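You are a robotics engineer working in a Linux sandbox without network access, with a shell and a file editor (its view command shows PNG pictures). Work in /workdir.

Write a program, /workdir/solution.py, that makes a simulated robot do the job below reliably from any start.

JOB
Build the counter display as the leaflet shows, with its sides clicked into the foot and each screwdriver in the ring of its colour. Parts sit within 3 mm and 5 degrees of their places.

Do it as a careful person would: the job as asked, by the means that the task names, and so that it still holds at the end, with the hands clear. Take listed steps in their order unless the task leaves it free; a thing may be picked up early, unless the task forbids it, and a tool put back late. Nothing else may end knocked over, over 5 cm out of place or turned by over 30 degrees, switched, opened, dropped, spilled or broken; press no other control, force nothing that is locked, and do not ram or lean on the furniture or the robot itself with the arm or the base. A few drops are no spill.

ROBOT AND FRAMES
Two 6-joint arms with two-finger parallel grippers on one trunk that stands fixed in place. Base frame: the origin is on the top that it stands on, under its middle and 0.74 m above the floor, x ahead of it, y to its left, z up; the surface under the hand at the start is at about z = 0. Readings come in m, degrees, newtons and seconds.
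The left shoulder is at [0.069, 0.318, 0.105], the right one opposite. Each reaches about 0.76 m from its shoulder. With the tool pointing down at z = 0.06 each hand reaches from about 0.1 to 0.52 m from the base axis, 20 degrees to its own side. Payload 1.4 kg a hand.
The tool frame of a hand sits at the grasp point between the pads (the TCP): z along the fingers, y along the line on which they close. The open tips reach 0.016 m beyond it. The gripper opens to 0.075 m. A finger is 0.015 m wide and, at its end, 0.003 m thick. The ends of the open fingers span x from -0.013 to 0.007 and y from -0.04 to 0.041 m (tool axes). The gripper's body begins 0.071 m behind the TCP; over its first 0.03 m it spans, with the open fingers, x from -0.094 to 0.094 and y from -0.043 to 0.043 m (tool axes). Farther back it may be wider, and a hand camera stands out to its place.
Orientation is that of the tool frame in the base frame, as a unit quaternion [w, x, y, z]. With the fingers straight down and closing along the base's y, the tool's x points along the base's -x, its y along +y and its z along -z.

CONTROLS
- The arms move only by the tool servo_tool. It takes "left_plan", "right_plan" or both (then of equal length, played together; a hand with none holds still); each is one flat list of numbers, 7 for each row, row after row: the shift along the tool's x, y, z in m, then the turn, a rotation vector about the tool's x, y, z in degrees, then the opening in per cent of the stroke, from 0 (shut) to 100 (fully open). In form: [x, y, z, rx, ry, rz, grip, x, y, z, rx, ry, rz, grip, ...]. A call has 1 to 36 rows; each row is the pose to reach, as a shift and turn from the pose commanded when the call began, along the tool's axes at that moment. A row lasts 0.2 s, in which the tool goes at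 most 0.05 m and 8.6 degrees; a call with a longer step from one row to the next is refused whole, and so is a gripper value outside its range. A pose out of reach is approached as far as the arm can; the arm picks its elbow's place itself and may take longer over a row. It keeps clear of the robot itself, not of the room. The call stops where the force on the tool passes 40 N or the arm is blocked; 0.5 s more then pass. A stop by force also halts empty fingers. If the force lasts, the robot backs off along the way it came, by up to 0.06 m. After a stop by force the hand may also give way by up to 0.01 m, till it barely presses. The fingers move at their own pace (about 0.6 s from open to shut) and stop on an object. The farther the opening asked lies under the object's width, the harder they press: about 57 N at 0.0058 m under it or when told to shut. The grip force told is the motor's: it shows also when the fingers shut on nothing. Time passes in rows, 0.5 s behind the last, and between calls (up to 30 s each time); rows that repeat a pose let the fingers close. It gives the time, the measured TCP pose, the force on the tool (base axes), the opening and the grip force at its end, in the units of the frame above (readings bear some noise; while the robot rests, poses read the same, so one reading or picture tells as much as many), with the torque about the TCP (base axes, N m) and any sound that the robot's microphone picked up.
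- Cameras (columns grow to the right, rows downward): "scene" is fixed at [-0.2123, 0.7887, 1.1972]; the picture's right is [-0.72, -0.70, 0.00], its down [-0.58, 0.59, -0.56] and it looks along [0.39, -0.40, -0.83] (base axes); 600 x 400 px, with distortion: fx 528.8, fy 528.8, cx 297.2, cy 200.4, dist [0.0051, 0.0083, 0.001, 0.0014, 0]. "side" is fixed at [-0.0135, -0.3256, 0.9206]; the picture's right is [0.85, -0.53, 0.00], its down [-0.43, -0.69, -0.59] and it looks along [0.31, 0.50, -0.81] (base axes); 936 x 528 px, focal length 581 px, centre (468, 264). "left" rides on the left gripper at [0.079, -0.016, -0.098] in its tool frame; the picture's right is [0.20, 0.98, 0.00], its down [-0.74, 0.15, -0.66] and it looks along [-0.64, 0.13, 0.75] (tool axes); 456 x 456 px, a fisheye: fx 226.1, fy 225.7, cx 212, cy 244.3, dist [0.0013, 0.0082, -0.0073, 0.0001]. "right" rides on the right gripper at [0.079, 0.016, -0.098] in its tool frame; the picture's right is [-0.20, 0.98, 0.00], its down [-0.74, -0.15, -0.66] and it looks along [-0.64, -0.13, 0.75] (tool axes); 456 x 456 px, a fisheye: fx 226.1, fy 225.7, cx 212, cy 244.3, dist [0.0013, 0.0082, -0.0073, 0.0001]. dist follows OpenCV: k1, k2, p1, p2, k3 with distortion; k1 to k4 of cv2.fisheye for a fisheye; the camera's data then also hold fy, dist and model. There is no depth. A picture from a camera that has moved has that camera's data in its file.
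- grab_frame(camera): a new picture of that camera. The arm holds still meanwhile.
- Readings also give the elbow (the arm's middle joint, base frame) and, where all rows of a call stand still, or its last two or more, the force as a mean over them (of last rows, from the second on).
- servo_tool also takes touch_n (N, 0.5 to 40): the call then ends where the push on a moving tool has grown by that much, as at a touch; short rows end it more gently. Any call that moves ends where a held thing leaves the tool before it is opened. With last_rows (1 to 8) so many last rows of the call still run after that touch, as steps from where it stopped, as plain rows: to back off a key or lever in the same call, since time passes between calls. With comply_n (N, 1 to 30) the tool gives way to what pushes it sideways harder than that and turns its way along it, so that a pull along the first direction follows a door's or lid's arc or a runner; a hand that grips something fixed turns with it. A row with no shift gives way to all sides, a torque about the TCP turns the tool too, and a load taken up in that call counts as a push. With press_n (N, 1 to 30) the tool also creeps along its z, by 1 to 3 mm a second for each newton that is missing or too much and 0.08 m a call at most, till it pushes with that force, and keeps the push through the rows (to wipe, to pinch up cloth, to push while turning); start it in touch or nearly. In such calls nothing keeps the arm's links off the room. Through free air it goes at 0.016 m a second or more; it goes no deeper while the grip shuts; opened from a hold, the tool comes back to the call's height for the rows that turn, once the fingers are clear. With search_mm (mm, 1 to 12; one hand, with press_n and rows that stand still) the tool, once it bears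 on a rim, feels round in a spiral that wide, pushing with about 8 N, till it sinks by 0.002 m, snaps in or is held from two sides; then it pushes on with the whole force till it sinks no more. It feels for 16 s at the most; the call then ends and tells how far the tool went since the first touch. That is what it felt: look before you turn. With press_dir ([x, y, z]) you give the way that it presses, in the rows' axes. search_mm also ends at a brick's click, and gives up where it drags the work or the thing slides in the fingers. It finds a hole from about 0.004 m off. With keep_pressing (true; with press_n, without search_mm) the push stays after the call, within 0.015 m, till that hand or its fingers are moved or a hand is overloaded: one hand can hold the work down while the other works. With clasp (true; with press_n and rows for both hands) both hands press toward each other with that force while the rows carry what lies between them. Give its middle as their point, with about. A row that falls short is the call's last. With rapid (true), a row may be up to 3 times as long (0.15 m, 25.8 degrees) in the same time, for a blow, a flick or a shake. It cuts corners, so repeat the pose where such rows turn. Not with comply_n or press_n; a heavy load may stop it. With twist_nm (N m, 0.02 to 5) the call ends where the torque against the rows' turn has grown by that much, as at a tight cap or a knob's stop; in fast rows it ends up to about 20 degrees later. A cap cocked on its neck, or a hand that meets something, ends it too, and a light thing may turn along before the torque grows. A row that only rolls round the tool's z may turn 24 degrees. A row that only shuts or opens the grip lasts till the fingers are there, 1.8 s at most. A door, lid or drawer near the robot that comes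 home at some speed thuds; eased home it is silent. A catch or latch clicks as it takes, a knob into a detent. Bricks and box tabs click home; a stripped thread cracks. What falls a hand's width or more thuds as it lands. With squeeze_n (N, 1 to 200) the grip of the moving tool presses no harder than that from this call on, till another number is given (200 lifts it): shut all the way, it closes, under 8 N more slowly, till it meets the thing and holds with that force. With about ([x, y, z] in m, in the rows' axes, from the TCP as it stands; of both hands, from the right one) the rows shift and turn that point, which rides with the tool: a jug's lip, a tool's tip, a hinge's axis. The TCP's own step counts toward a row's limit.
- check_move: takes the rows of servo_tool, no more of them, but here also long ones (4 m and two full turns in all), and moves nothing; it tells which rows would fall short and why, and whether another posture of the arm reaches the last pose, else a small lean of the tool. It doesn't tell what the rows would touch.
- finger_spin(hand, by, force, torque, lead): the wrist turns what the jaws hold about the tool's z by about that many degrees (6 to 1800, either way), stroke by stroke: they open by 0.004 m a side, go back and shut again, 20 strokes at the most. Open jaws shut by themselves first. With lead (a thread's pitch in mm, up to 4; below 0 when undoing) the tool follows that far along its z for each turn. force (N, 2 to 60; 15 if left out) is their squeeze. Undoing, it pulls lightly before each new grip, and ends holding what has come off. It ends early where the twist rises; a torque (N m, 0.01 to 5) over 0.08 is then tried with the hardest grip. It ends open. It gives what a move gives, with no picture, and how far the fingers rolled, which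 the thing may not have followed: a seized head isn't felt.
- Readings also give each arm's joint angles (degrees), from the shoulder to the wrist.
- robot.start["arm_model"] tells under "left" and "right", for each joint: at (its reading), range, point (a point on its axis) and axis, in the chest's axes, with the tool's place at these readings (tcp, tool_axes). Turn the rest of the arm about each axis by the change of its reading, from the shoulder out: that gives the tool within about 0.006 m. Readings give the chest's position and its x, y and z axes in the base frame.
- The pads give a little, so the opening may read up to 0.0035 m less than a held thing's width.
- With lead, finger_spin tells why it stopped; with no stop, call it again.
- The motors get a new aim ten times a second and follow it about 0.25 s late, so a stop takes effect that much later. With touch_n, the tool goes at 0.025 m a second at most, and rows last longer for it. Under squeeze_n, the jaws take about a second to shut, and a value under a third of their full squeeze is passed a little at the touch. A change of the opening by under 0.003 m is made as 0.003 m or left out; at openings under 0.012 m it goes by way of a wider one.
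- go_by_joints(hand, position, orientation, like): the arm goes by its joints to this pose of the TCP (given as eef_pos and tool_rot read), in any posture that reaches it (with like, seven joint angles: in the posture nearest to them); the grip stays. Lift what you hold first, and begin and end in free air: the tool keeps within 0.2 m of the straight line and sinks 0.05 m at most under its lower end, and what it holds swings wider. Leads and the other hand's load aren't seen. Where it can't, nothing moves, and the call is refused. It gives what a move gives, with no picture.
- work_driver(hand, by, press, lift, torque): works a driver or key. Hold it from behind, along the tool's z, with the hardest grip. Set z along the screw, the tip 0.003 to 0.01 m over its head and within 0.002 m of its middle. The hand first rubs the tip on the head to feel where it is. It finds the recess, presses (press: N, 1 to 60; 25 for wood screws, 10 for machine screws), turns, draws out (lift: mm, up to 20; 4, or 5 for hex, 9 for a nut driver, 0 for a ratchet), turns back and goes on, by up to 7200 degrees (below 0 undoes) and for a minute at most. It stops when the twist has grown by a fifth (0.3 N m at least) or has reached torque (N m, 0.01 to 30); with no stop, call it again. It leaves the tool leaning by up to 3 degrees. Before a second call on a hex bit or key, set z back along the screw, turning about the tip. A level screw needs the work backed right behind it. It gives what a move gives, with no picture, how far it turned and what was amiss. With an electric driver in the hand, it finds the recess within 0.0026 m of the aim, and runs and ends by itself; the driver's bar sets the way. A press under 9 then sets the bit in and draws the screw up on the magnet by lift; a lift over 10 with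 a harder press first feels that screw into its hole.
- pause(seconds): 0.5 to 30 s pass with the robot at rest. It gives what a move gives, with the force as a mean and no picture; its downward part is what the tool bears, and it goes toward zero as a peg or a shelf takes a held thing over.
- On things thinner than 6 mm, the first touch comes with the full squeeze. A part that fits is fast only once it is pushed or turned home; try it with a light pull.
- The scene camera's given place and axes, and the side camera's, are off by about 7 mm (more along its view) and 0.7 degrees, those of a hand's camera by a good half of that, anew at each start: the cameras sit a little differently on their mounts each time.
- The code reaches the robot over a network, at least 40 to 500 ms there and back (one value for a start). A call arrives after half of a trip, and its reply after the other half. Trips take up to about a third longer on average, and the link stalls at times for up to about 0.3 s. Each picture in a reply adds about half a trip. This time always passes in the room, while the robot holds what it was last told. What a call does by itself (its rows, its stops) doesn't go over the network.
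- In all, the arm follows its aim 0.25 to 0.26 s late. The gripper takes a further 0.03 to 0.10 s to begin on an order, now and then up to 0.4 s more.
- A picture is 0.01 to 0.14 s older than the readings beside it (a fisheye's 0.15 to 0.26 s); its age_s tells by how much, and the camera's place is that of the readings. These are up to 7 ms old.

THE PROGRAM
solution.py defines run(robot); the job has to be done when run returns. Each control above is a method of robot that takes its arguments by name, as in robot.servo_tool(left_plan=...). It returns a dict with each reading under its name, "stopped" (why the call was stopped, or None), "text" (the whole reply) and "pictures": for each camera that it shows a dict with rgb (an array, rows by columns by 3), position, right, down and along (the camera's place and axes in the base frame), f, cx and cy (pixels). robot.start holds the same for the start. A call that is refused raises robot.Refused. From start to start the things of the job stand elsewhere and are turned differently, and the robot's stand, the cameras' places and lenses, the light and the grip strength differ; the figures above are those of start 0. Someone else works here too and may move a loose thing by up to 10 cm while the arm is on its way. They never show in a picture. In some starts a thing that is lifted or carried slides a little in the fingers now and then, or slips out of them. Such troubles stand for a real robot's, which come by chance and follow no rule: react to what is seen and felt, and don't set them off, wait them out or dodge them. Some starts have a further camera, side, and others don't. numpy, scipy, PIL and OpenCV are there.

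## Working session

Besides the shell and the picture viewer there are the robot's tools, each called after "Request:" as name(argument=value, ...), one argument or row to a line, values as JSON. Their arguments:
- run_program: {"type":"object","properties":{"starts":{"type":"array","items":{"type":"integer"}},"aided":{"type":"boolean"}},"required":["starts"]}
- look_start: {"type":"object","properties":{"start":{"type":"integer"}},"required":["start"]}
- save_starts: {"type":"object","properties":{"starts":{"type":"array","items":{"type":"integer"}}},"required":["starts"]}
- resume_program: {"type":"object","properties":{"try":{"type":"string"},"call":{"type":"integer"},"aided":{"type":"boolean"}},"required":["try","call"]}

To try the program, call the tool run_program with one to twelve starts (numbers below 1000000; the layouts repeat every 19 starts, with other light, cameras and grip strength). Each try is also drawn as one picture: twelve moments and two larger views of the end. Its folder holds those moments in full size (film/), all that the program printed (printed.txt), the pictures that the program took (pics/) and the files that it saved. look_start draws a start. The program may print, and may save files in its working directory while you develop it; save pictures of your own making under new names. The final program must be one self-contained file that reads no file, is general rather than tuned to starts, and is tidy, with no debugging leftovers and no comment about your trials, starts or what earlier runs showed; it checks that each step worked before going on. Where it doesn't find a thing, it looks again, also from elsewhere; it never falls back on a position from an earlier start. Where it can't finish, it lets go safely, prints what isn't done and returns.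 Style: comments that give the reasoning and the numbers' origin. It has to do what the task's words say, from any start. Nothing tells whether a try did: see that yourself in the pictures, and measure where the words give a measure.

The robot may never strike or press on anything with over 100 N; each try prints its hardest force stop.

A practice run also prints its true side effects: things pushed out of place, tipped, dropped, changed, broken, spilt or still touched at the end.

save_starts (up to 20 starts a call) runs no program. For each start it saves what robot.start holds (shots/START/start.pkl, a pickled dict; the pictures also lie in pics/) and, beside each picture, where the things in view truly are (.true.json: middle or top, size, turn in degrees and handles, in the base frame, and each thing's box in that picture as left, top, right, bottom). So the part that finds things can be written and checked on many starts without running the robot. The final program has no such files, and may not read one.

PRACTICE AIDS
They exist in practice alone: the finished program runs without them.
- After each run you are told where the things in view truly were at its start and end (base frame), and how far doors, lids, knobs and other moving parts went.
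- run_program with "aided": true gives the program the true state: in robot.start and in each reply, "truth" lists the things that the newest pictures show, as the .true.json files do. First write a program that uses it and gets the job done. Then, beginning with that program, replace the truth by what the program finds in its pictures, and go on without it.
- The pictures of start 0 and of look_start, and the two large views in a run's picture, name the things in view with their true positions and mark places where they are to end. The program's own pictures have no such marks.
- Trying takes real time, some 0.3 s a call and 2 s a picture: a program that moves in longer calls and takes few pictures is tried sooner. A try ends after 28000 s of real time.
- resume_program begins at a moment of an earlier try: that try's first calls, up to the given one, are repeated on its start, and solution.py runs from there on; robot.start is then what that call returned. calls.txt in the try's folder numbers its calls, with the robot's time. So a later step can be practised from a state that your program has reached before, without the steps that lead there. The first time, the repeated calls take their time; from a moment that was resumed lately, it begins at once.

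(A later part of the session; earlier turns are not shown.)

View /workdir/runs/071_start201/film.png

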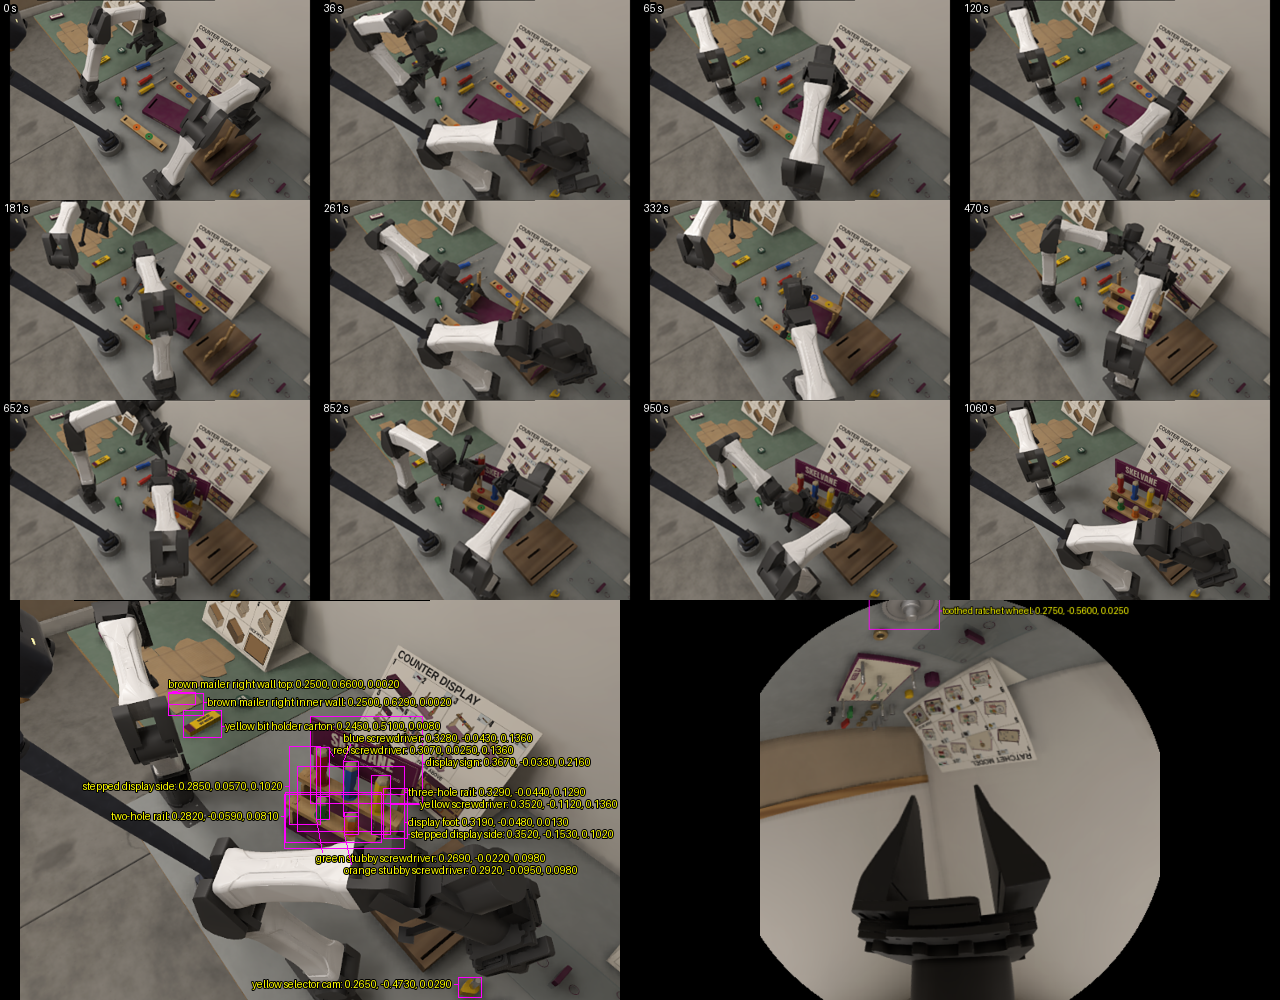

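```bash
cd /workdir; ls runs/071_start201; cat runs/071_start20*/printed.txt; cp solution.py final_071.py; md5sum solution.py; cat src/e_robot.py
```

```text
calls.txt
film
film.png
pics
printed.txt
solution.py
The display is built.
The display is built.
9be90a3e6e2ce7d7a90dbf812f97f902  solution.py
# ---------------------------------------------------------------------------------------------
# Moving and looking
# ---------------------------------------------------------------------------------------------

STROKE = 0.075
# Degrees that each joint gives per N m, measured by pressing: its motor's spring and its flex.
GIVE = np.array([0.72, 0.77, 0.87, 6.0, 6.3, 6.3])
PARK = {"left": np.array([70.0, -35, 105, 55, 0, 0]), "right": np.array([-45.0, -35, 105, 55, 0, 0])}
TABLE = (np.array([0.0, -0.65]), np.array([0.62, 0.9]))   # the part of the table that the arms reach
SURE = 1.35   # a mark from World.find that only the thing itself gets
# Postures that keep the hand over 0.24 m high. The second set is for what the first did not show.
SWEEPS = [{"left": [(10, -25, 95, 75, 0, 0), (-25, -15, 85, 80, -20, -45), (-60, -30, 100, 80, 15, 10),
                    (25, -5, 75, 80, 25, 50), (50, -40, 103, 82, -5, -10), (80, -30, 100, 80, -20, 20)],
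           "right": [(5, -35, 100, 82, 0, 0), (35, -15, 85, 80, 20, 45), (65, -5, 75, 80, -20, -20)]},
          {"left": [(100, -10, 80, 80, 0, 60), (35, 5, 65, 80, 0, -60), (-10, -45, 104, 82, 0, 0),
                    (-45, 5, 65, 80, 0, 60), (-70, -10, 80, 80, 0, -60)],
           "right": [(-20, -10, 80, 80, 0, -50), (25, -40, 103, 82, 0, 0), (50, 10, 60, 80, 0, 60)]}]


class Worker:
    def __init__(self, robot):
        self.robot, self.world = robot, World(robot.start)
        self.things, self.arms = self.world.things, self.world.arms
        self.grips = dict.fromkeys(HANDS, 100.0)
        self.sounds = ""
        self.berth = 0.0   # more room for the robot's own parts, once it has refused a way past them
        for hand in HANDS:
            self.world.fit_fingers(self.world.picture(hand, robot.start["pictures"][hand]))
        self.blank, self.orders = self.world.save(), itertools.cycle((1, -1))

    def play(self, arm, reads, grip=None, **options):
        """Sends poses, given as they would be read in free air. arm.aim is that pose for the present
        arm.command. Sag and friction set the two apart; that holds near by, and fades on a long way."""
        if grip is not None:
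            self.grips[arm.name] = float(np.clip(100 * grip / STROKE, 0, 100))
        reads = np.array(reads)
        near = ramp(np.maximum.accumulate(stride(arm.aim, reads)), 0.35, 0.1)
        commands = reads @ between(np.eye(4), inverse(arm.aim) @ arm.command, near)
        for k in range(0, len(reads), 26):   # so few rows never turn by half a turn
            steps = to_step(inverse(arm.command) @ commands[k:k + 26])
            rows = np.c_[steps[:, :3], np.degrees(steps[:, 3:]), np.full(len(steps), self.grips[arm.name])]
            try:
                reply = self.robot.servo_tool(**{arm.name + "_plan": rows.ravel().tolist()}, **options)
            except self.robot.Refused as refusal:
                raise Trouble(f"a move was refused: {refusal}") from None
            self.sounds += str(reply.get("heard", ""))
            for each in self.arms.values():
                each.note(reply)
            arm.aim, arm.command = reads[:k + 26][-1], commands[:k + 26][-1]
            # A row that falls short ends the call, and the command stays where the arm got to.
            short = "out of reach" in reply["text"] and stride(arm.aim, arm.read) > 0.008
            if reply["stopped"] or short:
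                arm.aim = arm.command = arm.read
                self.berth += 0.01 * (short and "would meet" in reply["text"])
                raise Trouble(f"the {arm.name} arm was stopped: {reply['stopped'] or 'a pose is out of its reach'}")

    def glide(self, arm, reads, slack, onward=False):
        """A move through free air. It teaches how far the arm comes to rest off its command, and
        counts as held up where that changes by more than the slack and what friction explains. That
        grows with the way and the reach, unless the move only goes onward with the last one. Sag
        turns the hand by under 4 degrees; twice that is a joint at its stop."""
        way = stride(np.array([arm.aim, *reads[:-1]]), np.array(reads)).sum()
        self.play(arm, reads)
        short, reach = gap(arm.aim, arm.read)[0], np.linalg.norm((arm.read - arm.base)[:2, 3])
        if short > slack + (0 if onward else min(0.6 * reach * way, 0.02)) or gap(arm.command, arm.read)[1] > 8:
            self.play(arm, self.line(arm, arm.read_joints))   # takes the push off
            arm.aim = arm.read
            raise HeldUp(f"the {arm.name} arm was held up {short / MM:.0f} mm from its aim")
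        # Each rest scatters by about 0.8 mm, so a short move is believed only by half.
        arm.aim = between(arm.aim, arm.read, min(1.0, 0.5 + way / 0.04))

    def line(self, arm, joints, pace=0.012):
        """Readings on the straight way to a posture. The last is repeated, as the arm follows late."""
        goal = link_poses(arm.base, joints)[-1]
        count = int(stride(arm.aim, goal) / pace) + 1
        return [*between(arm.aim, goal, np.arange(1, count + 1) / count), goal, goal]

    def posture(self, arm, tool):
        joints, room = arm.solve(tool)
        if room < -1 or not np.allclose(arm.tool(joints), tool, atol=0.003):
            raise Trouble(f"out of the {arm.name} arm's reach")
        return joints

    def move(self, arm, tool, tolerance=0.003, pace=0.012):
        """Goes straight to a true pose, then works off what friction left over."""
        for k in range(4):
            self.glide(arm, self.line(arm, self.posture(arm, tool), pace), max(2 * tolerance, 0.009), onward=k > 0)
            far, turned = gap(arm.place(), tool)
            if max(far, turned * 0.002) < tolerance:
                break

    def exert(self, arm, tool, wrench, pace):
        """Holds a true pose and exerts a force and a torque (about the base's origin). The joints
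        are springs, so each is aimed beyond its place by its own share of the load; a plain aim
        along the force would tip the wrist."""
        joints = self.posture(arm, tool)
        self.play(arm, self.line(arm, joints + GIVE * (wrench @ joint_axes(*arm.truth(joints))), pace))

    def bear(self, arm, tool, force=0.0, pace=0.004):
        """Holds a true pose and bears down with a force."""
        down = np.array([0, 0, -force])
        self.exert(arm, tool, np.r_[down, np.cross(tool[:3, 3], down)], pace)

    def held(self, arm):
        return next((thing for thing in self.world.known() if thing.parent is arm), None)

    def space(self, arm, **options):
        thing = self.held(arm)
        return Space(self.world, arm, arm.width, thing and (thing, thing.pose), berth=self.berth, **options)

    def travel(self, arm, joints):
        """Goes to a posture by a free way."""
        way, reads = self.space(arm).route(arm.read_joints, joints), self.line(arm, arm.read_joints)[:-3]
        for a, b in zip(way, way[1:]):
            poses = link_poses(arm.base, np.linspace(a, b, 20))[-1]
            far, turned = gap(poses[:-1], poses[1:])
            count = int(19 * max(far.max() / 0.036, turned.max() / 6.5) * np.pi / 2) + 1
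            shares = (1 - np.cos(np.pi * np.arange(1, count + 1) / count)) / 2   # eases in and out
            reads += list(link_poses(arm.base, a + np.outer(shares, b - a))[-1])
        self.glide(arm, reads + reads[-1:] * 2, 0.01)
        if not self.held(arm):   # an empty hand rests near its command, which mends the reckoning after a stop
            arm.command = between(arm.command, arm.read, 0.25)

    def grip(self, arm, width):
        self.play(arm, [arm.aim] * 2, width)

    def snap(self, name):
        return self.world.picture(name, self.robot.grab_frame(camera=name)["pictures"][name])

    def look(self, name, picture=None, ignore=()):
        """Fits a new picture. Gives the sights by thing; those that it doesn't bear out change nothing."""
        world, picture = self.world, picture or self.snap(name)
        things, doubted, aimed = [thing for thing in world.known() if thing.root() not in ignore], {}, False
        for thing in things:
            if thing.parent in self.arms.values():
                thing.loosen(spread(0.3, 0.3), inverse(thing.pose))
        while True:
            standing = [s.thing for s in world.sights(picture, things) if not s.thing.rides(picture.camera.parent)]
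            if standing and (aimed or world.blur(picture, standing) > 4):
                world.aim(picture, standing)
            sights, cover = world.fit(picture, lambda: world.sights(picture, things), (10, 7, 5, 3, 2, 2))
            weak = [sight for sight in sights if sight.support < 0.45]
            if not weak:
                world.commit(cover)
                break
            world.trial = np.zeros(len(world.trial))
            if not aimed and len(weak) > 0.5 * len(sights):
                aimed = True
                continue
            doubted.update({sight.thing: sight for sight in weak})
            things = [thing for thing in things if thing not in doubted]
        return picture, {**doubted, **{sight.thing: sight for sight in sights}}

    def rise(self, arm):
        """Straight up from the start, till the hand is above everything. That high, the wrist only
        reaches with the fingers tilted outward."""
        tool, yaw = arm.place(), turn(2, arm.read_joints[0])
        goal = shift(*tool[:2, 3], 0.29) @ yaw @ turn(1, -36) @ inverse(shift(*tool[:3, 3]) @ yaw) @ tool
        self.move(arm, goal, 0.02, pace=0.02)

    def discover(self, name, picture, marks):
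        """Fits a picture to what is surely found, and looks in it for all else. The parts lie round
        the foot. Gives how many sure parts the picture contradicts."""
        world, foot, contradicted = self.world, self.things["foot"], 0
        sights = self.look(name, picture, [thing for thing in marks if marks[thing] <= SURE])[1]
        before = world.save()   # a false find would bend the arm's errors its way, so the unsure are only tried
        sights = {**self.look(name, picture)[1], **sights}
        world.restore(before)
        for thing in marks:
            if thing in sights and sights[thing].support < 0.3 and sights[thing].worth.sum() > 20:
                contradicted += marks[thing] > SURE and thing.name != "leaflet"
                marks[thing] = 0
            if marks[thing] > SURE or not (picture.fisheye or thing.name in ("foot", "rest")):
                continue   # the fixed cameras are too far away for any but these two
            if thing.name == "rest":
                world.fill_rest()
            if thing is foot:
                marks[thing] = world.find(picture, thing, *TABLE, marks[thing])
            elif foot.pose is not None:
                middle = foot.place()[:2, 3]
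                marks[thing] = world.find(picture, thing, np.maximum(TABLE[0], middle - 0.5),
                                          np.minimum(TABLE[1], middle + 0.5), marks[thing])
        return contradicted

    def forget(self):
        """Goes back to what was known at the start, with new readings."""
        self.world.restore(self.blank)
        for arm in self.arms.values():
            self.play(arm, [arm.aim])
            arm.aim = arm.command = arm.read

    def survey(self):
        """Finds all parts. The sweeps, with the wrists turned this way and that, also show the arms'
        errors. Each new survey runs the other way round, so as not to repeat a mistake."""
        marks, contradicted = {thing: 0 for thing in self.things.values() if thing.name not in IN_REST}, 0
        for hand, arm in self.arms.items():
            if arm.place()[2, 3] < 0.2:
                self.rise(arm)
            self.travel(arm, PARK[hand])
        self.forget()
        order = next(self.orders)
        for name in self.world.cameras:
            if name not in HANDS:
                self.discover(name, self.snap(name), marks)
        for sweeps in SWEEPS:
            for hand in HANDS[::order]:
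                for joints in sweeps[hand][::order]:
                    self.travel(self.arms[hand], np.array(joints, float))
                    picture = self.snap(hand)
                    self.world.fit_fingers(picture)
                    contradicted += self.discover(hand, picture, marks)
                self.travel(self.arms[hand], PARK[hand])
            if contradicted > 2:   # one part may have been moved and one mistaken; more point to a wrong fit of an arm
                raise Trouble("the cameras disagree")
            if min(marks.values()) > SURE - 0.15:   # less may be a part's mere end at a picture's rim
                break
        missing = [thing.name for thing in marks if thing.pose is None and thing.name != "leaflet"]
        if missing:
            raise Trouble("not found: " + ", ".join(missing))
        across = [thing.place()[1, 3] for thing in self.world.known() if thing.name not in RINGS]
        self.world.breadth = (min(across), max(across))
```

Request:
run_program(
  starts=[202,203,204,205,206,207,208,209,210,211,212,213],
)

```text
start 202: the program ran to its end; ended at 1296 s after 481 calls; force stops 0; side effects: none; picture: runs/072_start202/film.png
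truly, at the start (base frame, m): display foot middle [0.336, 0.272, 0.013], turned -82.0 degrees; display sign middle [0.243, -0.081, 0.06], turned 0.0 degrees; green stubby screwdriver middle [0.13, 0.425, 0.013], turned -23.0 degrees; orange stubby screwdriver middle [0.193, 0.544, 0.013], turned 19.0 degrees; two-hole rail middle [0.202, 0.238, 0.007], turned -89.0 degrees; red screwdriver middle [0.376, 0.531, 0.013], turned 89.0 degrees; blue screwdriver middle [0.393, 0.589, 0.013], turned 85.0 degrees; yellow screwdriver middle [0.405, 0.468, 0.013], turned 95.0 degrees; three-hole rail middle [0.471, 0.24, 0.007], turned -89.0 degrees; stepped display side middle [0.203, 0.059, 0.101], turned -90.0 degrees; stepped display side middle [0.203, -0.011, 0.101], turned -90.0 degrees; clear model cover middle [0.425, -0.27, 0.012], turned -90.0 degrees; toothed ratchet wheel middle [0.275, -0.26, 0.025], turned -90.0 degrees; wide bronze bush middle [0.27, -0.35, 0.005], turned -90.0 degrees; yellow selector cam middle [0.265, -0.173, 0.029], turned -20.0 degrees; display leaflet middle [0.616, 0.215, 0.133], turned -89.0 degrees
truly, at the end (base frame, m): display foot middle [0.336, 0.272, 0.013], turned -82.0 degrees; display sign middle [0.385, 0.278, 0.216], turned -82.0 degrees; green stubby screwdriver middle [0.292, 0.304, 0.098], turned -53.0 degrees; orange stubby screwdriver middle [0.303, 0.229, 0.098], turned -74.0 degrees; two-hole rail middle [0.297, 0.267, 0.081], turned -82.0 degrees; red screwdriver middle [0.34, 0.344, 0.136], turned -116.0 degrees; blue screwdriver middle [0.349, 0.273, 0.136], turned -135.0 degrees; yellow screwdriver middle [0.357, 0.203, 0.136], turned -78.0 degrees; three-hole rail middle [0.348, 0.274, 0.129], turned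 -82.0 degrees; stepped display side middle [0.321, 0.381, 0.102], turned -82.0 degrees; stepped display side middle [0.35, 0.163, 0.102], turned -82.0 degrees; ratchet model base middle [0.325, -0.52, 0.037], turned -90.0 degrees; wide bronze bush middle [0.27, -0.35, 0.005], turned -90.0 degrees; toothed ratchet wheel middle [0.275, -0.26, 0.025], turned -90.0 degrees; green model pawl middle [0.317, -0.723, 0.011], turned -82.0 degrees; clear model cover middle [0.425, -0.27, 0.012], turned -90.0 degrees
truly, parts that move: brown mailer right inner wall turns from 90 (shut) to 0 (open) degrees: -0 at the start, -0 to -0 on the way, -0 at the end
The display is built.

start 203: the program ran to its end; ended at 1187 s after 486 calls; force stops 0; side effects: none; picture: runs/072_start203/film.png
truly, at the start (base frame, m): display foot middle [0.326, 0.246, 0.013], turned -90.0 degrees; display sign middle [0.303, -0.102, 0.06], turned 3.0 degrees; green stubby screwdriver middle [0.181, 0.433, 0.013], turned 3.0 degrees; orange stubby screwdriver middle [0.167, 0.562, 0.013], turned -15.0 degrees; two-hole rail middle [0.176, 0.23, 0.007], turned -78.0 degrees; red screwdriver middle [0.366, 0.51, 0.013], turned 90.0 degrees; blue screwdriver middle [0.461, 0.584, 0.013], turned 104.0 degrees; yellow screwdriver middle [0.372, 0.438, 0.013], turned 94.0 degrees; three-hole rail middle [0.452, 0.267, 0.007], turned 91.0 degrees; stepped display side middle [0.254, 0.035, 0.101], turned -87.0 degrees; stepped display side middle [0.258, -0.035, 0.101], turned -87.0 degrees; clear model cover middle [0.425, -0.27, 0.012], turned -90.0 degrees; toothed ratchet wheel middle [0.275, -0.26, 0.025], turned -90.0 degrees; wide bronze bush middle [0.27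, -0.35, 0.005], turned -90.0 degrees; yellow selector cam middle [0.265, -0.173, 0.029], turned -20.0 degrees; yellow bit holder carton middle [0.245, 0.81, 0.008], turned 5.0 degrees
truly, at the end (base frame, m): display foot middle [0.326, 0.246, 0.013], turned -90.0 degrees; display sign middle [0.377, 0.247, 0.216], turned -90.0 degrees; green stubby screwdriver middle [0.288, 0.284, 0.098], turned -61.0 degrees; orange stubby screwdriver middle [0.289, 0.209, 0.098], turned -142.0 degrees; two-hole rail middle [0.288, 0.246, 0.081], turned -90.0 degrees; red screwdriver middle [0.337, 0.318, 0.136], turned -132.0 degrees; blue screwdriver middle [0.337, 0.247, 0.136], turned -129.0 degrees; yellow screwdriver middle [0.338, 0.175, 0.136], turned -84.0 degrees; three-hole rail middle [0.338, 0.246, 0.129], turned -90.0 degrees; stepped display side middle [0.326, 0.356, 0.102], turned -90.0 degrees; stepped display side middle [0.327, 0.136, 0.102], turned -89.0 degrees; ratchet model base middle [0.325, -0.52, 0.037], turned -90.0 degrees; wide bronze bush middle [0.27, -0.35, 0.005], turned -90.0 degrees; toothed ratchet wheel middle [0.275, -0.26, 0.025], turned -90.0 degrees; green model pawl middle [0.317, -0.723, 0.011], turned -82.0 degrees; clear model cover middle [0.425, -0.27, 0.012], turned -90.0 degrees
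The display is built.

start 204: the program ran to its end; ended at 1106 s after 503 calls; force stops 0; side effects: none; picture: runs/072_start204/film.png
truly, at the start (base frame, m): display foot middle [0.351, 0.12, 0.013], turned -92.0 degrees; display sign middle [0.309, -0.253, 0.06], turned 3.0 degrees; green stubby screwdriver middle [0.208, 0.296, 0.013], turned -17.0 degrees; orange stubby screwdriver middle [0.132, 0.444, 0.013], turned 3.0 degrees; two-hole rail middle [0.208, 0.092, 0.007], turned -76.0 degrees; red screwdriver middle [0.382, 0.372, 0.013], turned 93.0 degrees; blue screwdriver middle [0.375, 0.449, 0.013], turned 100.0 degrees; yellow screwdriver middle [0.382, 0.321, 0.013], turned 91.0 degrees; three-hole rail middle [0.465, 0.115, 0.007], turned -90.0 degrees; stepped display side middle [0.261, -0.116, 0.101], turned -87.0 degrees; stepped display side middle [0.265, -0.186, 0.101], turned -87.0 degrees; yellow selector cam middle [0.265, -0.323, 0.029], turned -20.0 degrees; clear model cover middle [0.425, -0.42, 0.012], turned -90.0 degrees; slotted panel rest middle [0.305, -0.183, 0.013], turned -87.0 degrees; toothed ratchet wheel middle [0.275, -0.41, 0.025], turned -90.0 degrees; display leaflet middle [0.603, 0.138, 0.133], turned -89.0 degrees
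truly, at the end (base frame, m): display foot middle [0.351, 0.12, 0.013], turned -92.0 degrees; display sign middle [0.401, 0.118, 0.216], turned 88.0 degrees; green stubby screwdriver middle [0.314, 0.16, 0.098], turned -92.0 degrees; orange stubby screwdriver middle [0.311, 0.085, 0.098], turned -101.0 degrees; two-hole rail middle [0.313, 0.122, 0.081], turned -92.0 degrees; red screwdriver middle [0.365, 0.193, 0.136], turned -163.0 degrees; blue screwdriver middle [0.362, 0.121, 0.136], turned -60.0 degrees; yellow screwdriver middle [0.36, 0.049, 0.136], turned -153.0 degrees; three-hole rail middle [0.363, 0.12, 0.129], turned -92.0 degrees; stepped display side middle [0.354, 0.23, 0.102], turned -92.0 degrees; stepped display side middle [0.348, 0.01, 0.102], turned -92.0 degrees; wide bronze bush middle [0.27, -0.5, 0.005], turned -90.0 degrees; clear model cover middle [0.425, -0.42, 0.012], turned -90.0 degrees; yellow bit holder carton middle [0.245, 0.66, 0.008], turned 5.0 degrees; ratchet model base middle [0.325, -0.67, 0.037], turned -90.0 degrees; brown mailer right inner wall middle [0.25, 0.779, 0.002], turned to -0.0 degrees (shut 90.0, open 0.0)
truly, parts that move: brown mailer right inner wall turns from 90 (shut) to 0 (open) degrees: -0 at the start, -0 to -0 on the way, -0 at the end; brown mailer right wall top turns from 90 (shut) to 0 (open) degrees: -0 at the start, -0 to -0 on the way, -0 at the end
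The display is built.

start 205: the program ran to its end; ended at 1186 s after 498 calls; force stops 0; side effects: none; picture: runs/072_start205/film.png
truly, at the start (base frame, m): display foot middle [0.331, 0.259, 0.013], turned -95.0 degrees; display sign middle [0.325, -0.119, 0.06], turned -1.0 degrees; green stubby screwdriver middle [0.153, 0.468, 0.013], turned -18.0 degrees; orange stubby screwdriver middle [0.23, 0.577, 0.013], turned -8.0 degrees; two-hole rail middle [0.196, 0.218, 0.007], turned -81.0 degrees; red screwdriver middle [0.384, 0.523, 0.013], turned 94.0 degrees; blue screwdriver middle [0.415, 0.61, 0.013], turned 85.0 degrees; yellow screwdriver middle [0.385, 0.454, 0.013], turned 88.0 degrees; three-hole rail middle [0.458, 0.198, 0.007], turned -89.0 degrees; stepped display side middle [0.287, 0.021, 0.101], turned -91.0 degrees; stepped display side middle [0.286, -0.049, 0.101], turned -91.0 degrees; clear model cover middle [0.425, -0.27, 0.012], turned -90.0 degrees; toothed ratchet wheel middle [0.275, -0.26, 0.025], turned -90.0 degrees; wide bronze bush middle [0.27, -0.35, 0.005], turned -90.0 degrees; yellow selector cam middle [0.265, -0.173, 0.029], turned -20.0 degrees; yellow bit holder carton middle [0.245, 0.81, 0.008], turned 5.0 degrees
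truly, at the end (base frame, m): display foot middle [0.331, 0.259, 0.013], turned -95.0 degrees; display sign middle [0.381, 0.254, 0.216], turned -95.0 degrees; green stubby screwdriver middle [0.297, 0.301, 0.098], turned -122.0 degrees; orange stubby screwdriver middle [0.291, 0.225, 0.098], turned -77.0 degrees; two-hole rail middle [0.293, 0.263, 0.081], turned -95.0 degrees; red screwdriver middle [0.349, 0.329, 0.136], turned -134.0 degrees; blue screwdriver middle [0.343, 0.259, 0.136], turned -146.0 degrees; yellow screwdriver middle [0.338, 0.187, 0.136], turned -64.0 degrees; three-hole rail middle [0.343, 0.258, 0.129], turned -95.0 degrees; stepped display side middle [0.342, 0.368, 0.102], turned -95.0 degrees; stepped display side middle [0.321, 0.149, 0.102], turned -95.0 degrees; ratchet model base middle [0.325, -0.52, 0.037], turned -90.0 degrees; wide bronze bush middle [0.27, -0.35, 0.005], turned -90.0 degrees; toothed ratchet wheel middle [0.275, -0.26, 0.025], turned -90.0 degrees; green model pawl middle [0.317, -0.723, 0.011], turned -82.0 degrees; clear model cover middle [0.425, -0.27, 0.012], turned -90.0 degrees
truly, parts that move: brown mailer right inner wall turns from 90 (shut) to 0 (open) degrees: -0 at the start, -0 to -0 on the way, -0 at the end; brown mailer right wall top turns from 90 (shut) to 0 (open) degrees: -0 at the start, -0 to -0 on the way, -0 at the end
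face_front: the left arm was stopped: a pose is out of its reach
The display is built.

start 206: the program ran to its end; ended at 1242 s after 517 calls; force stops 0; side effects: none; picture: runs/072_start206/film.png
truly, at the start (base frame, m): display foot middle [0.35, 0.343, 0.013], turned -94.0 degrees; display sign middle [0.367, 0.009, 0.06], turned 12.0 degrees; green stubby screwdriver middle [0.194, 0.553, 0.013], turned -10.0 degrees; orange stubby screwdriver middle [0.148, 0.678, 0.013], turned -13.0 degrees; two-hole rail middle [0.202, 0.347, 0.007], turned -75.0 degrees; red screwdriver middle [0.381, 0.617, 0.013], turned 88.0 degrees; blue screwdriver middle [0.383, 0.672, 0.013], turned 92.0 degrees; yellow screwdriver middle [0.369, 0.539, 0.013], turned 95.0 degrees; three-hole rail middle [0.478, 0.36, 0.007], turned -94.0 degrees; stepped display side middle [0.298, 0.137, 0.101], turned -78.0 degrees; stepped display side middle [0.313, 0.069, 0.101], turned -78.0 degrees; clear model cover middle [0.425, -0.17, 0.012], turned -90.0 degrees; wide bronze bush middle [0.27, -0.25, 0.005], turned -90.0 degrees; ratchet model base middle [0.325, -0.42, 0.037], turned -90.0 degrees; toothed ratchet wheel middle [0.275, -0.16, 0.025], turned -90.0 degrees; display leaflet middle [0.624, 0.365, 0.133], turned -90.0 degrees
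truly, at the end (base frame, m): display foot middle [0.35, 0.343, 0.013], turned -94.0 degrees; display sign middle [0.4, 0.339, 0.216], turned -94.0 degrees; green stubby screwdriver middle [0.314, 0.383, 0.098], turned -94.0 degrees; orange stubby screwdriver middle [0.309, 0.307, 0.098], turned -126.0 degrees; two-hole rail middle [0.312, 0.345, 0.081], turned -94.0 degrees; red screwdriver middle [0.366, 0.413, 0.136], turned -121.0 degrees; blue screwdriver middle [0.362, 0.342, 0.136], turned -132.0 degrees; yellow screwdriver middle [0.356, 0.271, 0.136], turned -140.0 degrees; three-hole rail middle [0.362, 0.342, 0.129], turned -94.0 degrees; stepped display side middle [0.357, 0.453, 0.102], turned -94.0 degrees; stepped display side middle [0.343, 0.233, 0.102], turned -93.0 degrees; ratchet model base middle [0.325, -0.42, 0.037], turned -90.0 degrees; green model pawl middle [0.317, -0.623, 0.011], turned -82.0 degrees; wide bronze bush middle [0.27, -0.25, 0.005], turned -90.0 degrees; red model pawl middle [0.323, -0.733, 0.011], turned -98.0 degrees; toothed ratchet wheel middle [0.275, -0.16, 0.025], turned -90.0 degrees
truly, parts that move: brown mailer right inner wall turns from 90 (shut) to 0 (open) degrees: -0 at the start, -0 to -0 on the way, -0 at the end
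The display is built.

start 207: the program ran to its end; ended at 1175 s after 514 calls; force stops 0; side effects: none; picture: runs/072_start207/film.png
truly, at the start (base frame, m): display foot middle [0.346, 0.087, 0.013], turned -88.0 degrees; display sign middle [0.333, -0.256, 0.06], turned -2.0 degrees; green stubby screwdriver middle [0.226, 0.275, 0.013], turned -5.0 degrees; orange stubby screwdriver middle [0.147, 0.386, 0.013], turned 39.0 degrees; two-hole rail middle [0.154, 0.098, 0.007], turned 98.0 degrees; red screwdriver middle [0.369, 0.331, 0.013], turned 92.0 degrees; blue screwdriver middle [0.39, 0.412, 0.013], turned 97.0 degrees; yellow screwdriver middle [0.365, 0.254, 0.013], turned 89.0 degrees; three-hole rail middle [0.462, 0.08, 0.007], turned -87.0 degrees; stepped display side middle [0.298, -0.114, 0.101], turned -92.0 degrees; stepped display side middle [0.296, -0.184, 0.101], turned -92.0 degrees; clear model cover middle [0.425, -0.47, 0.012], turned -90.0 degrees; yellow selector cam middle [0.265, -0.373, 0.029], turned -20.0 degrees; toothed ratchet wheel middle [0.275, -0.46, 0.025], turned -90.0 degrees; wide bronze bush middle [0.27, -0.55, 0.005], turned -90.0 degrees; display leaflet middle [0.61, 0.158, 0.133], turned -91.0 degrees
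truly, at the end (base frame, m): display foot middle [0.346, 0.087, 0.013], turned -88.0 degrees; display sign middle [0.396, 0.088, 0.216], turned 92.0 degrees; green stubby screwdriver middle [0.305, 0.124, 0.098], turned -109.0 degrees; orange stubby screwdriver middle [0.308, 0.048, 0.098], turned -162.0 degrees; two-hole rail middle [0.307, 0.086, 0.081], turned -88.0 degrees; red screwdriver middle [0.356, 0.158, 0.136], turned -151.0 degrees; blue screwdriver middle [0.356, 0.088, 0.136], turned -67.0 degrees; yellow screwdriver middle [0.359, 0.014, 0.136], turned -89.0 degrees; three-hole rail middle [0.357, 0.087, 0.129], turned -88.0 degrees; stepped display side middle [0.342, 0.196, 0.102], turned -88.0 degrees; stepped display side middle [0.349, -0.023, 0.102], turned -88.0 degrees; toothed ratchet wheel middle [0.275, -0.46, 0.025], turned -90.0 degrees; yellow selector cam middle [0.265, -0.373, 0.029], turned -20.0 degrees; wide bronze bush middle [0.27, -0.55, 0.005], turned -90.0 degrees; yellow bit holder carton middle [0.245, 0.61, 0.008], turned 5.0 degrees; clear model cover middle [0.425, -0.47, 0.012], turned -90.0 degrees
truly, parts that move: brown mailer right inner wall turns from 90 (shut) to 0 (open) degrees: -0 at the start, -0 to -0 on the way, -0 at the end; brown mailer right wall top turns from 90 (shut) to 0 (open) degrees: -0 at the start, -0 to -0 on the way, -0 at the end
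The display is built.

start 208: the program ran to its end; ended at 1899 s after 695 calls; force stops 0; side effects: none; picture: runs/072_start208/film.png
truly, at the start (base frame, m): display foot middle [0.345, -0.036, 0.013], turned 91.0 degrees; display sign middle [0.356, -0.389, 0.06], turned -1.0 degrees; green stubby screwdriver middle [0.137, 0.144, 0.013], turned -17.0 degrees; orange stubby screwdriver middle [0.154, 0.285, 0.013], turned 22.0 degrees; two-hole rail middle [0.144, -0.062, 0.007], turned 72.0 degrees; red screwdriver middle [0.374, 0.214, 0.013], turned 97.0 degrees; blue screwdriver middle [0.411, 0.297, 0.013], turned 106.0 degrees; yellow screwdriver middle [0.366, 0.147, 0.013], turned 93.0 degrees; three-hole rail middle [0.476, -0.019, 0.007], turned -84.0 degrees; stepped display side middle [0.318, -0.248, 0.101], turned -91.0 degrees; stepped display side middle [0.317, -0.318, 0.101], turned -91.0 degrees; slotted panel rest middle [0.357, -0.319, 0.013], turned -91.0 degrees; yellow selector cam middle [0.265, -0.473, 0.029], turned -20.0 degrees; green grease tin middle [0.395, 0.52, 0.008], turned -90.0 degrees; yellow bit holder carton middle [0.245, 0.51, 0.008], turned 5.0 degrees; clear model cover middle [0.425, -0.57, 0.012], turned -90.0 degrees
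truly, at the end (base frame, m): display foot middle [0.331, -0.049, 0.013], turned -99.0 degrees; display sign middle [0.38, -0.057, 0.216], turned 81.0 degrees; green stubby screwdriver middle [0.299, -0.006, 0.098], turned -128.0 degrees; orange stubby screwdriver middle [0.286, -0.079, 0.098], turned -131.0 degrees; two-hole rail middle [0.293, -0.043, 0.081], turned -99.0 degrees; red screwdriver middle [0.352, 0.02, 0.136], turned -159.0 degrees; blue screwdriver middle [0.341, -0.051, 0.136], turned -78.0 degrees; yellow screwdriver middle [0.331, -0.123, 0.136], turned -109.0 degrees; three-hole rail middle [0.342, -0.051, 0.129], turned -99.0 degrees; stepped display side middle [0.347, 0.06, 0.102], turned -99.0 degrees; stepped display side middle [0.314, -0.158, 0.102], turned -99.0 degrees; yellow selector cam middle [0.265, -0.473, 0.029], turned -20.0 degrees; yellow bit holder carton middle [0.245, 0.51, 0.008], turned 5.0 degrees; toothed ratchet wheel middle [0.275, -0.56, 0.025], turned -90.0 degrees; brown mailer right inner wall middle [0.25, 0.629, 0.002], turned to -0.0 degrees (shut 90.0, open 0.0); brown mailer right wall top middle [0.25, 0.66, 0.002], turned to -0.0 degrees (shut 90.0, open 0.0)
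truly, parts that move: brown mailer right inner wall turns from 90 (shut) to 0 (open) degrees: -0 at the start, -0 to -0 on the way, -0 at the end; brown mailer right wall top turns from 90 (shut) to 0 (open) degrees: -0 at the start, -0 to -0 on the way, -0 at the end; brown mailer right front ear turns from 90 (shut) to 0 (open) degrees: -0 at the start, -0 to -0 on the way, -0 at the end; brown mailer right outer wall turns from 90 (shut) to 0 (open) degrees: -0 at the start, -0 to -0 on the way, -0 at the end
The display is built.

start 209: the program ran to its end; ended at 1385 s after 534 calls; force stops 0; side effects: none; picture: runs/072_start209/film.png
truly, at the start (base frame, m): display foot middle [0.331, 0.159, 0.013], turned -79.0 degrees; display sign middle [0.37, -0.194, 0.06], turned 11.0 degrees; green stubby screwdriver middle [0.22, 0.363, 0.013], turned -1.0 degrees; orange stubby screwdriver middle [0.157, 0.452, 0.013], turned 7.0 degrees; two-hole rail middle [0.151, 0.21, 0.007], turned 96.0 degrees; red screwdriver middle [0.366, 0.425, 0.013], turned 92.0 degrees; blue screwdriver middle [0.466, 0.491, 0.013], turned 89.0 degrees; yellow screwdriver middle [0.4, 0.356, 0.013], turned 95.0 degrees; three-hole rail middle [0.489, 0.133, 0.007], turned -88.0 degrees; stepped display side middle [0.304, -0.064, 0.101], turned -79.0 degrees; stepped display side middle [0.318, -0.133, 0.101], turned -79.0 degrees; yellow bit holder carton middle [0.245, 0.71, 0.008], turned 5.0 degrees; clear model cover middle [0.425, -0.37, 0.012], turned -90.0 degrees; yellow selector cam middle [0.265, -0.273, 0.029], turned -20.0 degrees; toothed ratchet wheel middle [0.275, -0.36, 0.025], turned -90.0 degrees; slotted panel rest middle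 [0.357, -0.125, 0.013], turned -79.0 degrees
truly, at the end (base frame, m): display foot middle [0.331, 0.159, 0.013], turned -79.0 degrees; display sign middle [0.381, 0.169, 0.216], turned 101.0 degrees; green stubby screwdriver middle [0.288, 0.188, 0.098], turned -80.0 degrees; orange stubby screwdriver middle [0.302, 0.114, 0.098], turned -112.0 degrees; two-hole rail middle [0.294, 0.152, 0.081], turned -79.0 degrees; red screwdriver middle [0.328, 0.232, 0.136], turned -148.0 degrees; blue screwdriver middle [0.342, 0.162, 0.136], turned -145.0 degrees; yellow screwdriver middle [0.356, 0.091, 0.136], turned -143.0 degrees; three-hole rail middle [0.343, 0.162, 0.129], turned -79.0 degrees; stepped display side middle [0.31, 0.267, 0.102], turned -78.0 degrees; stepped display side middle [0.353, 0.051, 0.102], turned -79.0 degrees; toothed ratchet wheel middle [0.275, -0.36, 0.025], turned -90.0 degrees; ratchet model base middle [0.325, -0.62, 0.037], turned -90.0 degrees; yellow selector cam middle [0.265, -0.273, 0.029], turned -20.0 degrees; yellow bit holder carton middle [0.245, 0.71, 0.008], turned 5.0 degrees; clear model cover middle [0.425, -0.37, 0.012], turned -90.0 degrees
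truly, parts that move: brown mailer right inner wall turns from 90 (shut) to 0 (open) degrees: -0 at the start, -0 to -0 on the way, -0 at the end
The display is built.

start 210: the program ran to its end; ended at 1357 s after 494 calls; force stops 0; side effects: none; picture: runs/072_start210/film.png
truly, at the start (base frame, m): display foot middle [0.326, 0.371, 0.013], turned -96.0 degrees; display sign middle [0.284, 0.012, 0.06], turned -7.0 degrees; green stubby screwdriver middle [0.209, 0.505, 0.013], turned 6.0 degrees; orange stubby screwdriver middle [0.229, 0.685, 0.013], turned 0.0 degrees; two-hole rail middle [0.132, 0.547, 0.007], turned 87.0 degrees; red screwdriver middle [0.369, 0.609, 0.013], turned 92.0 degrees; blue screwdriver middle [0.395, 0.694, 0.013], turned 90.0 degrees; yellow screwdriver middle [0.378, 0.544, 0.013], turned 91.0 degrees; three-hole rail middle [0.458, 0.354, 0.007], turned 91.0 degrees; stepped display side middle [0.261, 0.156, 0.101], turned -97.0 degrees; stepped display side middle [0.253, 0.086, 0.101], turned -97.0 degrees; clear model cover middle [0.425, -0.17, 0.012], turned -90.0 degrees; wide bronze bush middle [0.27, -0.25, 0.005], turned -90.0 degrees; ratchet model base middle [0.325, -0.42, 0.037], turned -90.0 degrees; toothed ratchet wheel middle [0.275, -0.16, 0.025], turned -90.0 degrees; display leaflet middle [0.612, 0.378, 0.133], turned -90.0 degrees
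truly, at the end (base frame, m): display foot middle [0.326, 0.371, 0.013], turned -96.0 degrees; display sign middle [0.376, 0.364, 0.216], turned -96.0 degrees; green stubby screwdriver middle [0.292, 0.411, 0.098], turned -99.0 degrees; orange stubby screwdriver middle [0.283, 0.336, 0.098], turned -118.0 degrees; two-hole rail middle [0.288, 0.374, 0.081], turned -96.0 degrees; red screwdriver middle [0.345, 0.442, 0.136], turned -117.0 degrees; blue screwdriver middle [0.336, 0.369, 0.136], turned -126.0 degrees; yellow screwdriver middle [0.329, 0.297, 0.136], turned -146.0 degrees; three-hole rail middle [0.337, 0.369, 0.129], turned -96.0 degrees; stepped display side middle [0.338, 0.48, 0.102], turned -96.0 degrees; stepped display side middle [0.314, 0.261, 0.102], turned -96.0 degrees; ratchet model base middle [0.325, -0.42, 0.037], turned -90.0 degrees; green model pawl middle [0.317, -0.623, 0.011], turned -82.0 degrees; red model pawl middle [0.323, -0.733, 0.011], turned -98.0 degrees; toothed ratchet wheel middle [0.275, -0.16, 0.025], turned -90.0 degrees; model leaflet middle [0.624, -0.42, 0.133], turned -90.0 degrees
truly, parts that move: brown mailer right inner wall turns from 90 (shut) to 0 (open) degrees: -0 at the start, -0 to -0 on the way, -0 at the end
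The display is built.

start 211: the program ran to its end; ended at 1282 s after 566 calls; force stops 0; side effects: none; picture: runs/072_start211/film.png
truly, at the start (base frame, m): display foot middle [0.279, 0.293, 0.013], turned 5.0 degrees; display sign middle [0.341, 0.0, 0.06], turned 4.0 degrees; green stubby screwdriver middle [0.232, 0.556, 0.013], turned -17.0 degrees; orange stubby screwdriver middle [0.23, 0.689, 0.013], turned -7.0 degrees; two-hole rail middle [0.133, 0.521, 0.007], turned 80.0 degrees; red screwdriver middle [0.395, 0.625, 0.013], turned 86.0 degrees; blue screwdriver middle [0.368, 0.684, 0.013], turned 91.0 degrees; yellow screwdriver middle [0.38, 0.56, 0.013], turned 91.0 degrees; three-hole rail middle [0.463, 0.376, 0.007], turned -92.0 degrees; stepped display side middle [0.292, 0.138, 0.101], turned -86.0 degrees; stepped display side middle [0.296, 0.068, 0.101], turned -86.0 degrees; clear model cover middle [0.425, -0.17, 0.012], turned -90.0 degrees; wide bronze bush middle [0.27, -0.25, 0.005], turned -90.0 degrees; ratchet model base middle [0.325, -0.42, 0.037], turned -90.0 degrees; toothed ratchet wheel middle [0.275, -0.16, 0.025], turned -90.0 degrees; display leaflet middle [0.609, 0.362, 0.133], turned -89.0 degrees
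truly, at the end (base frame, m): display foot middle [0.33, 0.325, 0.013], turned -94.0 degrees; display sign middle [0.38, 0.321, 0.216], turned -94.0 degrees; green stubby screwdriver middle [0.295, 0.366, 0.098], turned -117.0 degrees; orange stubby screwdriver middle [0.289, 0.291, 0.098], turned -57.0 degrees; two-hole rail middle [0.292, 0.328, 0.081], turned -94.0 degrees; red screwdriver middle [0.348, 0.396, 0.136], turned -126.0 degrees; blue screwdriver middle [0.343, 0.323, 0.136], turned -132.0 degrees; yellow screwdriver middle [0.338, 0.252, 0.136], turned -146.0 degrees; three-hole rail middle [0.343, 0.323, 0.129], turned -94.0 degrees; stepped display side middle [0.338, 0.435, 0.102], turned -95.0 degrees; stepped display side middle [0.322, 0.215, 0.102], turned -94.0 degrees; ratchet model base middle [0.325, -0.42, 0.037], turned -90.0 degrees; green model pawl middle [0.317, -0.623, 0.011], turned -82.0 degrees; wide bronze bush middle [0.27, -0.25, 0.005], turned -90.0 degrees; red model pawl middle [0.323, -0.733, 0.011], turned -98.0 degrees; toothed ratchet wheel middle [0.275, -0.16, 0.025], turned -90.0 degrees
truly, parts that move: brown mailer right inner wall turns from 90 (shut) to 0 (open) degrees: -0 at the start, -0 to -0 on the way, -0 at the end
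The display is built.

start 212: the program ran to its end; ended at 1189 s after 495 calls; force stops 0; side effects: none; picture: runs/072_start212/film.png
truly, at the start (base frame, m): display foot middle [0.351, 0.159, 0.013], turned -95.0 degrees; display sign middle [0.288, -0.156, 0.06], turned 1.0 degrees; green stubby screwdriver middle [0.223, 0.362, 0.013], turned -3.0 degrees; orange stubby screwdriver middle [0.197, 0.488, 0.013], turned 36.0 degrees; two-hole rail middle [0.162, 0.228, 0.007], turned 88.0 degrees; red screwdriver middle [0.365, 0.433, 0.013], turned 90.0 degrees; blue screwdriver middle [0.44, 0.514, 0.013], turned 87.0 degrees; yellow screwdriver middle [0.388, 0.38, 0.013], turned 87.0 degrees; three-hole rail middle [0.465, 0.165, 0.007], turned -90.0 degrees; stepped display side middle [0.247, -0.016, 0.101], turned -89.0 degrees; stepped display side middle [0.248, -0.086, 0.101], turned -89.0 degrees; clear model cover middle [0.425, -0.37, 0.012], turned -90.0 degrees; yellow selector cam middle [0.265, -0.273, 0.029], turned -20.0 degrees; toothed ratchet wheel middle [0.275, -0.36, 0.025], turned -90.0 degrees; yellow bit holder carton middle [0.245, 0.71, 0.008], turned 5.0 degrees; wide bronze bush middle [0.27, -0.45, 0.005], turned -90.0 degrees
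truly, at the end (base frame, m): display foot middle [0.351, 0.159, 0.013], turned -95.0 degrees; display sign middle [0.401, 0.154, 0.216], turned 85.0 degrees; green stubby screwdriver middle [0.315, 0.2, 0.098], turned -86.0 degrees; orange stubby screwdriver middle [0.309, 0.125, 0.098], turned -106.0 degrees; two-hole rail middle [0.312, 0.162, 0.081], turned -95.0 degrees; red screwdriver middle [0.369, 0.23, 0.136], turned -158.0 degrees; blue screwdriver middle [0.362, 0.157, 0.136], turned -65.0 degrees; yellow screwdriver middle [0.358, 0.087, 0.136], turned -55.0 degrees; three-hole rail middle [0.363, 0.158, 0.129], turned -95.0 degrees; stepped display side middle [0.36, 0.269, 0.102], turned -95.0 degrees; stepped display side middle [0.341, 0.049, 0.102], turned -95.0 degrees; wide bronze bush middle [0.27, -0.45, 0.005], turned -90.0 degrees; toothed ratchet wheel middle [0.275, -0.36, 0.025], turned -90.0 degrees; ratchet model base middle [0.325, -0.62, 0.037], turned -90.0 degrees; yellow bit holder carton middle [0.245, 0.71, 0.008], turned 5.0 degrees; clear model cover middle [0.425, -0.37, 0.012], turned -90.0 degrees
truly, parts that move: brown mailer right inner wall turns from 90 (shut) to 0 (open) degrees: -0 at the start, -0 to -0 on the way, -0 at the end
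The display is built.

start 213: the program ran to its end; ended at 1183 s after 512 calls; force stops 0; side effects: none; picture: runs/072_start213/film.png
truly, at the start (base frame, m): display foot middle [0.337, 0.365, 0.013], turned -85.0 degrees; display sign middle [0.243, 0.029, 0.06], turned -7.0 degrees; green stubby screwdriver middle [0.167, 0.582, 0.013], turned -6.0 degrees; orange stubby screwdriver middle [0.208, 0.696, 0.013], turned 11.0 degrees; two-hole rail middle [0.176, 0.378, 0.007], turned -92.0 degrees; red screwdriver middle [0.369, 0.622, 0.013], turned 92.0 degrees; blue screwdriver middle [0.46, 0.696, 0.013], turned 85.0 degrees; yellow screwdriver middle [0.371, 0.556, 0.013], turned 80.0 degrees; three-hole rail middle [0.465, 0.365, 0.007], turned -90.0 degrees; stepped display side middle [0.219, 0.172, 0.101], turned -97.0 degrees; stepped display side middle [0.211, 0.103, 0.101], turned -97.0 degrees; clear model cover middle [0.425, -0.17, 0.012], turned -90.0 degrees; wide bronze bush middle [0.27, -0.25, 0.005], turned -90.0 degrees; ratchet model base middle [0.325, -0.42, 0.037], turned -90.0 degrees; toothed ratchet wheel middle [0.275, -0.16, 0.025], turned -90.0 degrees; model leaflet middle [0.624, -0.42, 0.133], turned -90.0 degrees
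truly, at the end (base frame, m): display foot middle [0.337, 0.365, 0.013], turned -85.0 degrees; display sign middle [0.387, 0.369, 0.216], turned -84.0 degrees; green stubby screwdriver middle [0.296, 0.399, 0.098], turned -96.0 degrees; orange stubby screwdriver middle [0.304, 0.323, 0.098], turned -45.0 degrees; two-hole rail middle [0.299, 0.361, 0.081], turned -85.0 degrees; red screwdriver middle [0.341, 0.437, 0.136], turned -112.0 degrees; blue screwdriver middle [0.348, 0.366, 0.136], turned -125.0 degrees; yellow screwdriver middle [0.356, 0.293, 0.136], turned -107.0 degrees; three-hole rail middle [0.349, 0.366, 0.129], turned -84.0 degrees; stepped display side middle [0.327, 0.474, 0.102], turned -84.0 degrees; stepped display side middle [0.348, 0.255, 0.102], turned -84.0 degrees; ratchet model base middle [0.325, -0.42, 0.037], turned -90.0 degrees; green model pawl middle [0.317, -0.623, 0.011], turned -82.0 degrees; wide bronze bush middle [0.27, -0.25, 0.005], turned -90.0 degrees; red model pawl middle [0.323, -0.733, 0.011], turned -98.0 degrees; toothed ratchet wheel middle [0.275, -0.16, 0.025], turned -90.0 degrees
truly, parts that move: brown mailer right inner wall turns from 90 (shut) to 0 (open) degrees: -0 at the start, -0 to -0 on the way, -0 at the end; brown mailer right wall top turns from 90 (shut) to 0 (open) degrees: -0 at the start, -0 to -0 on the way, -0 at the end
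install: the left arm was stopped: stopped in row 7 (left hand): the held thing left the tool; the commanded pose is now the measured one
The display is built.
```

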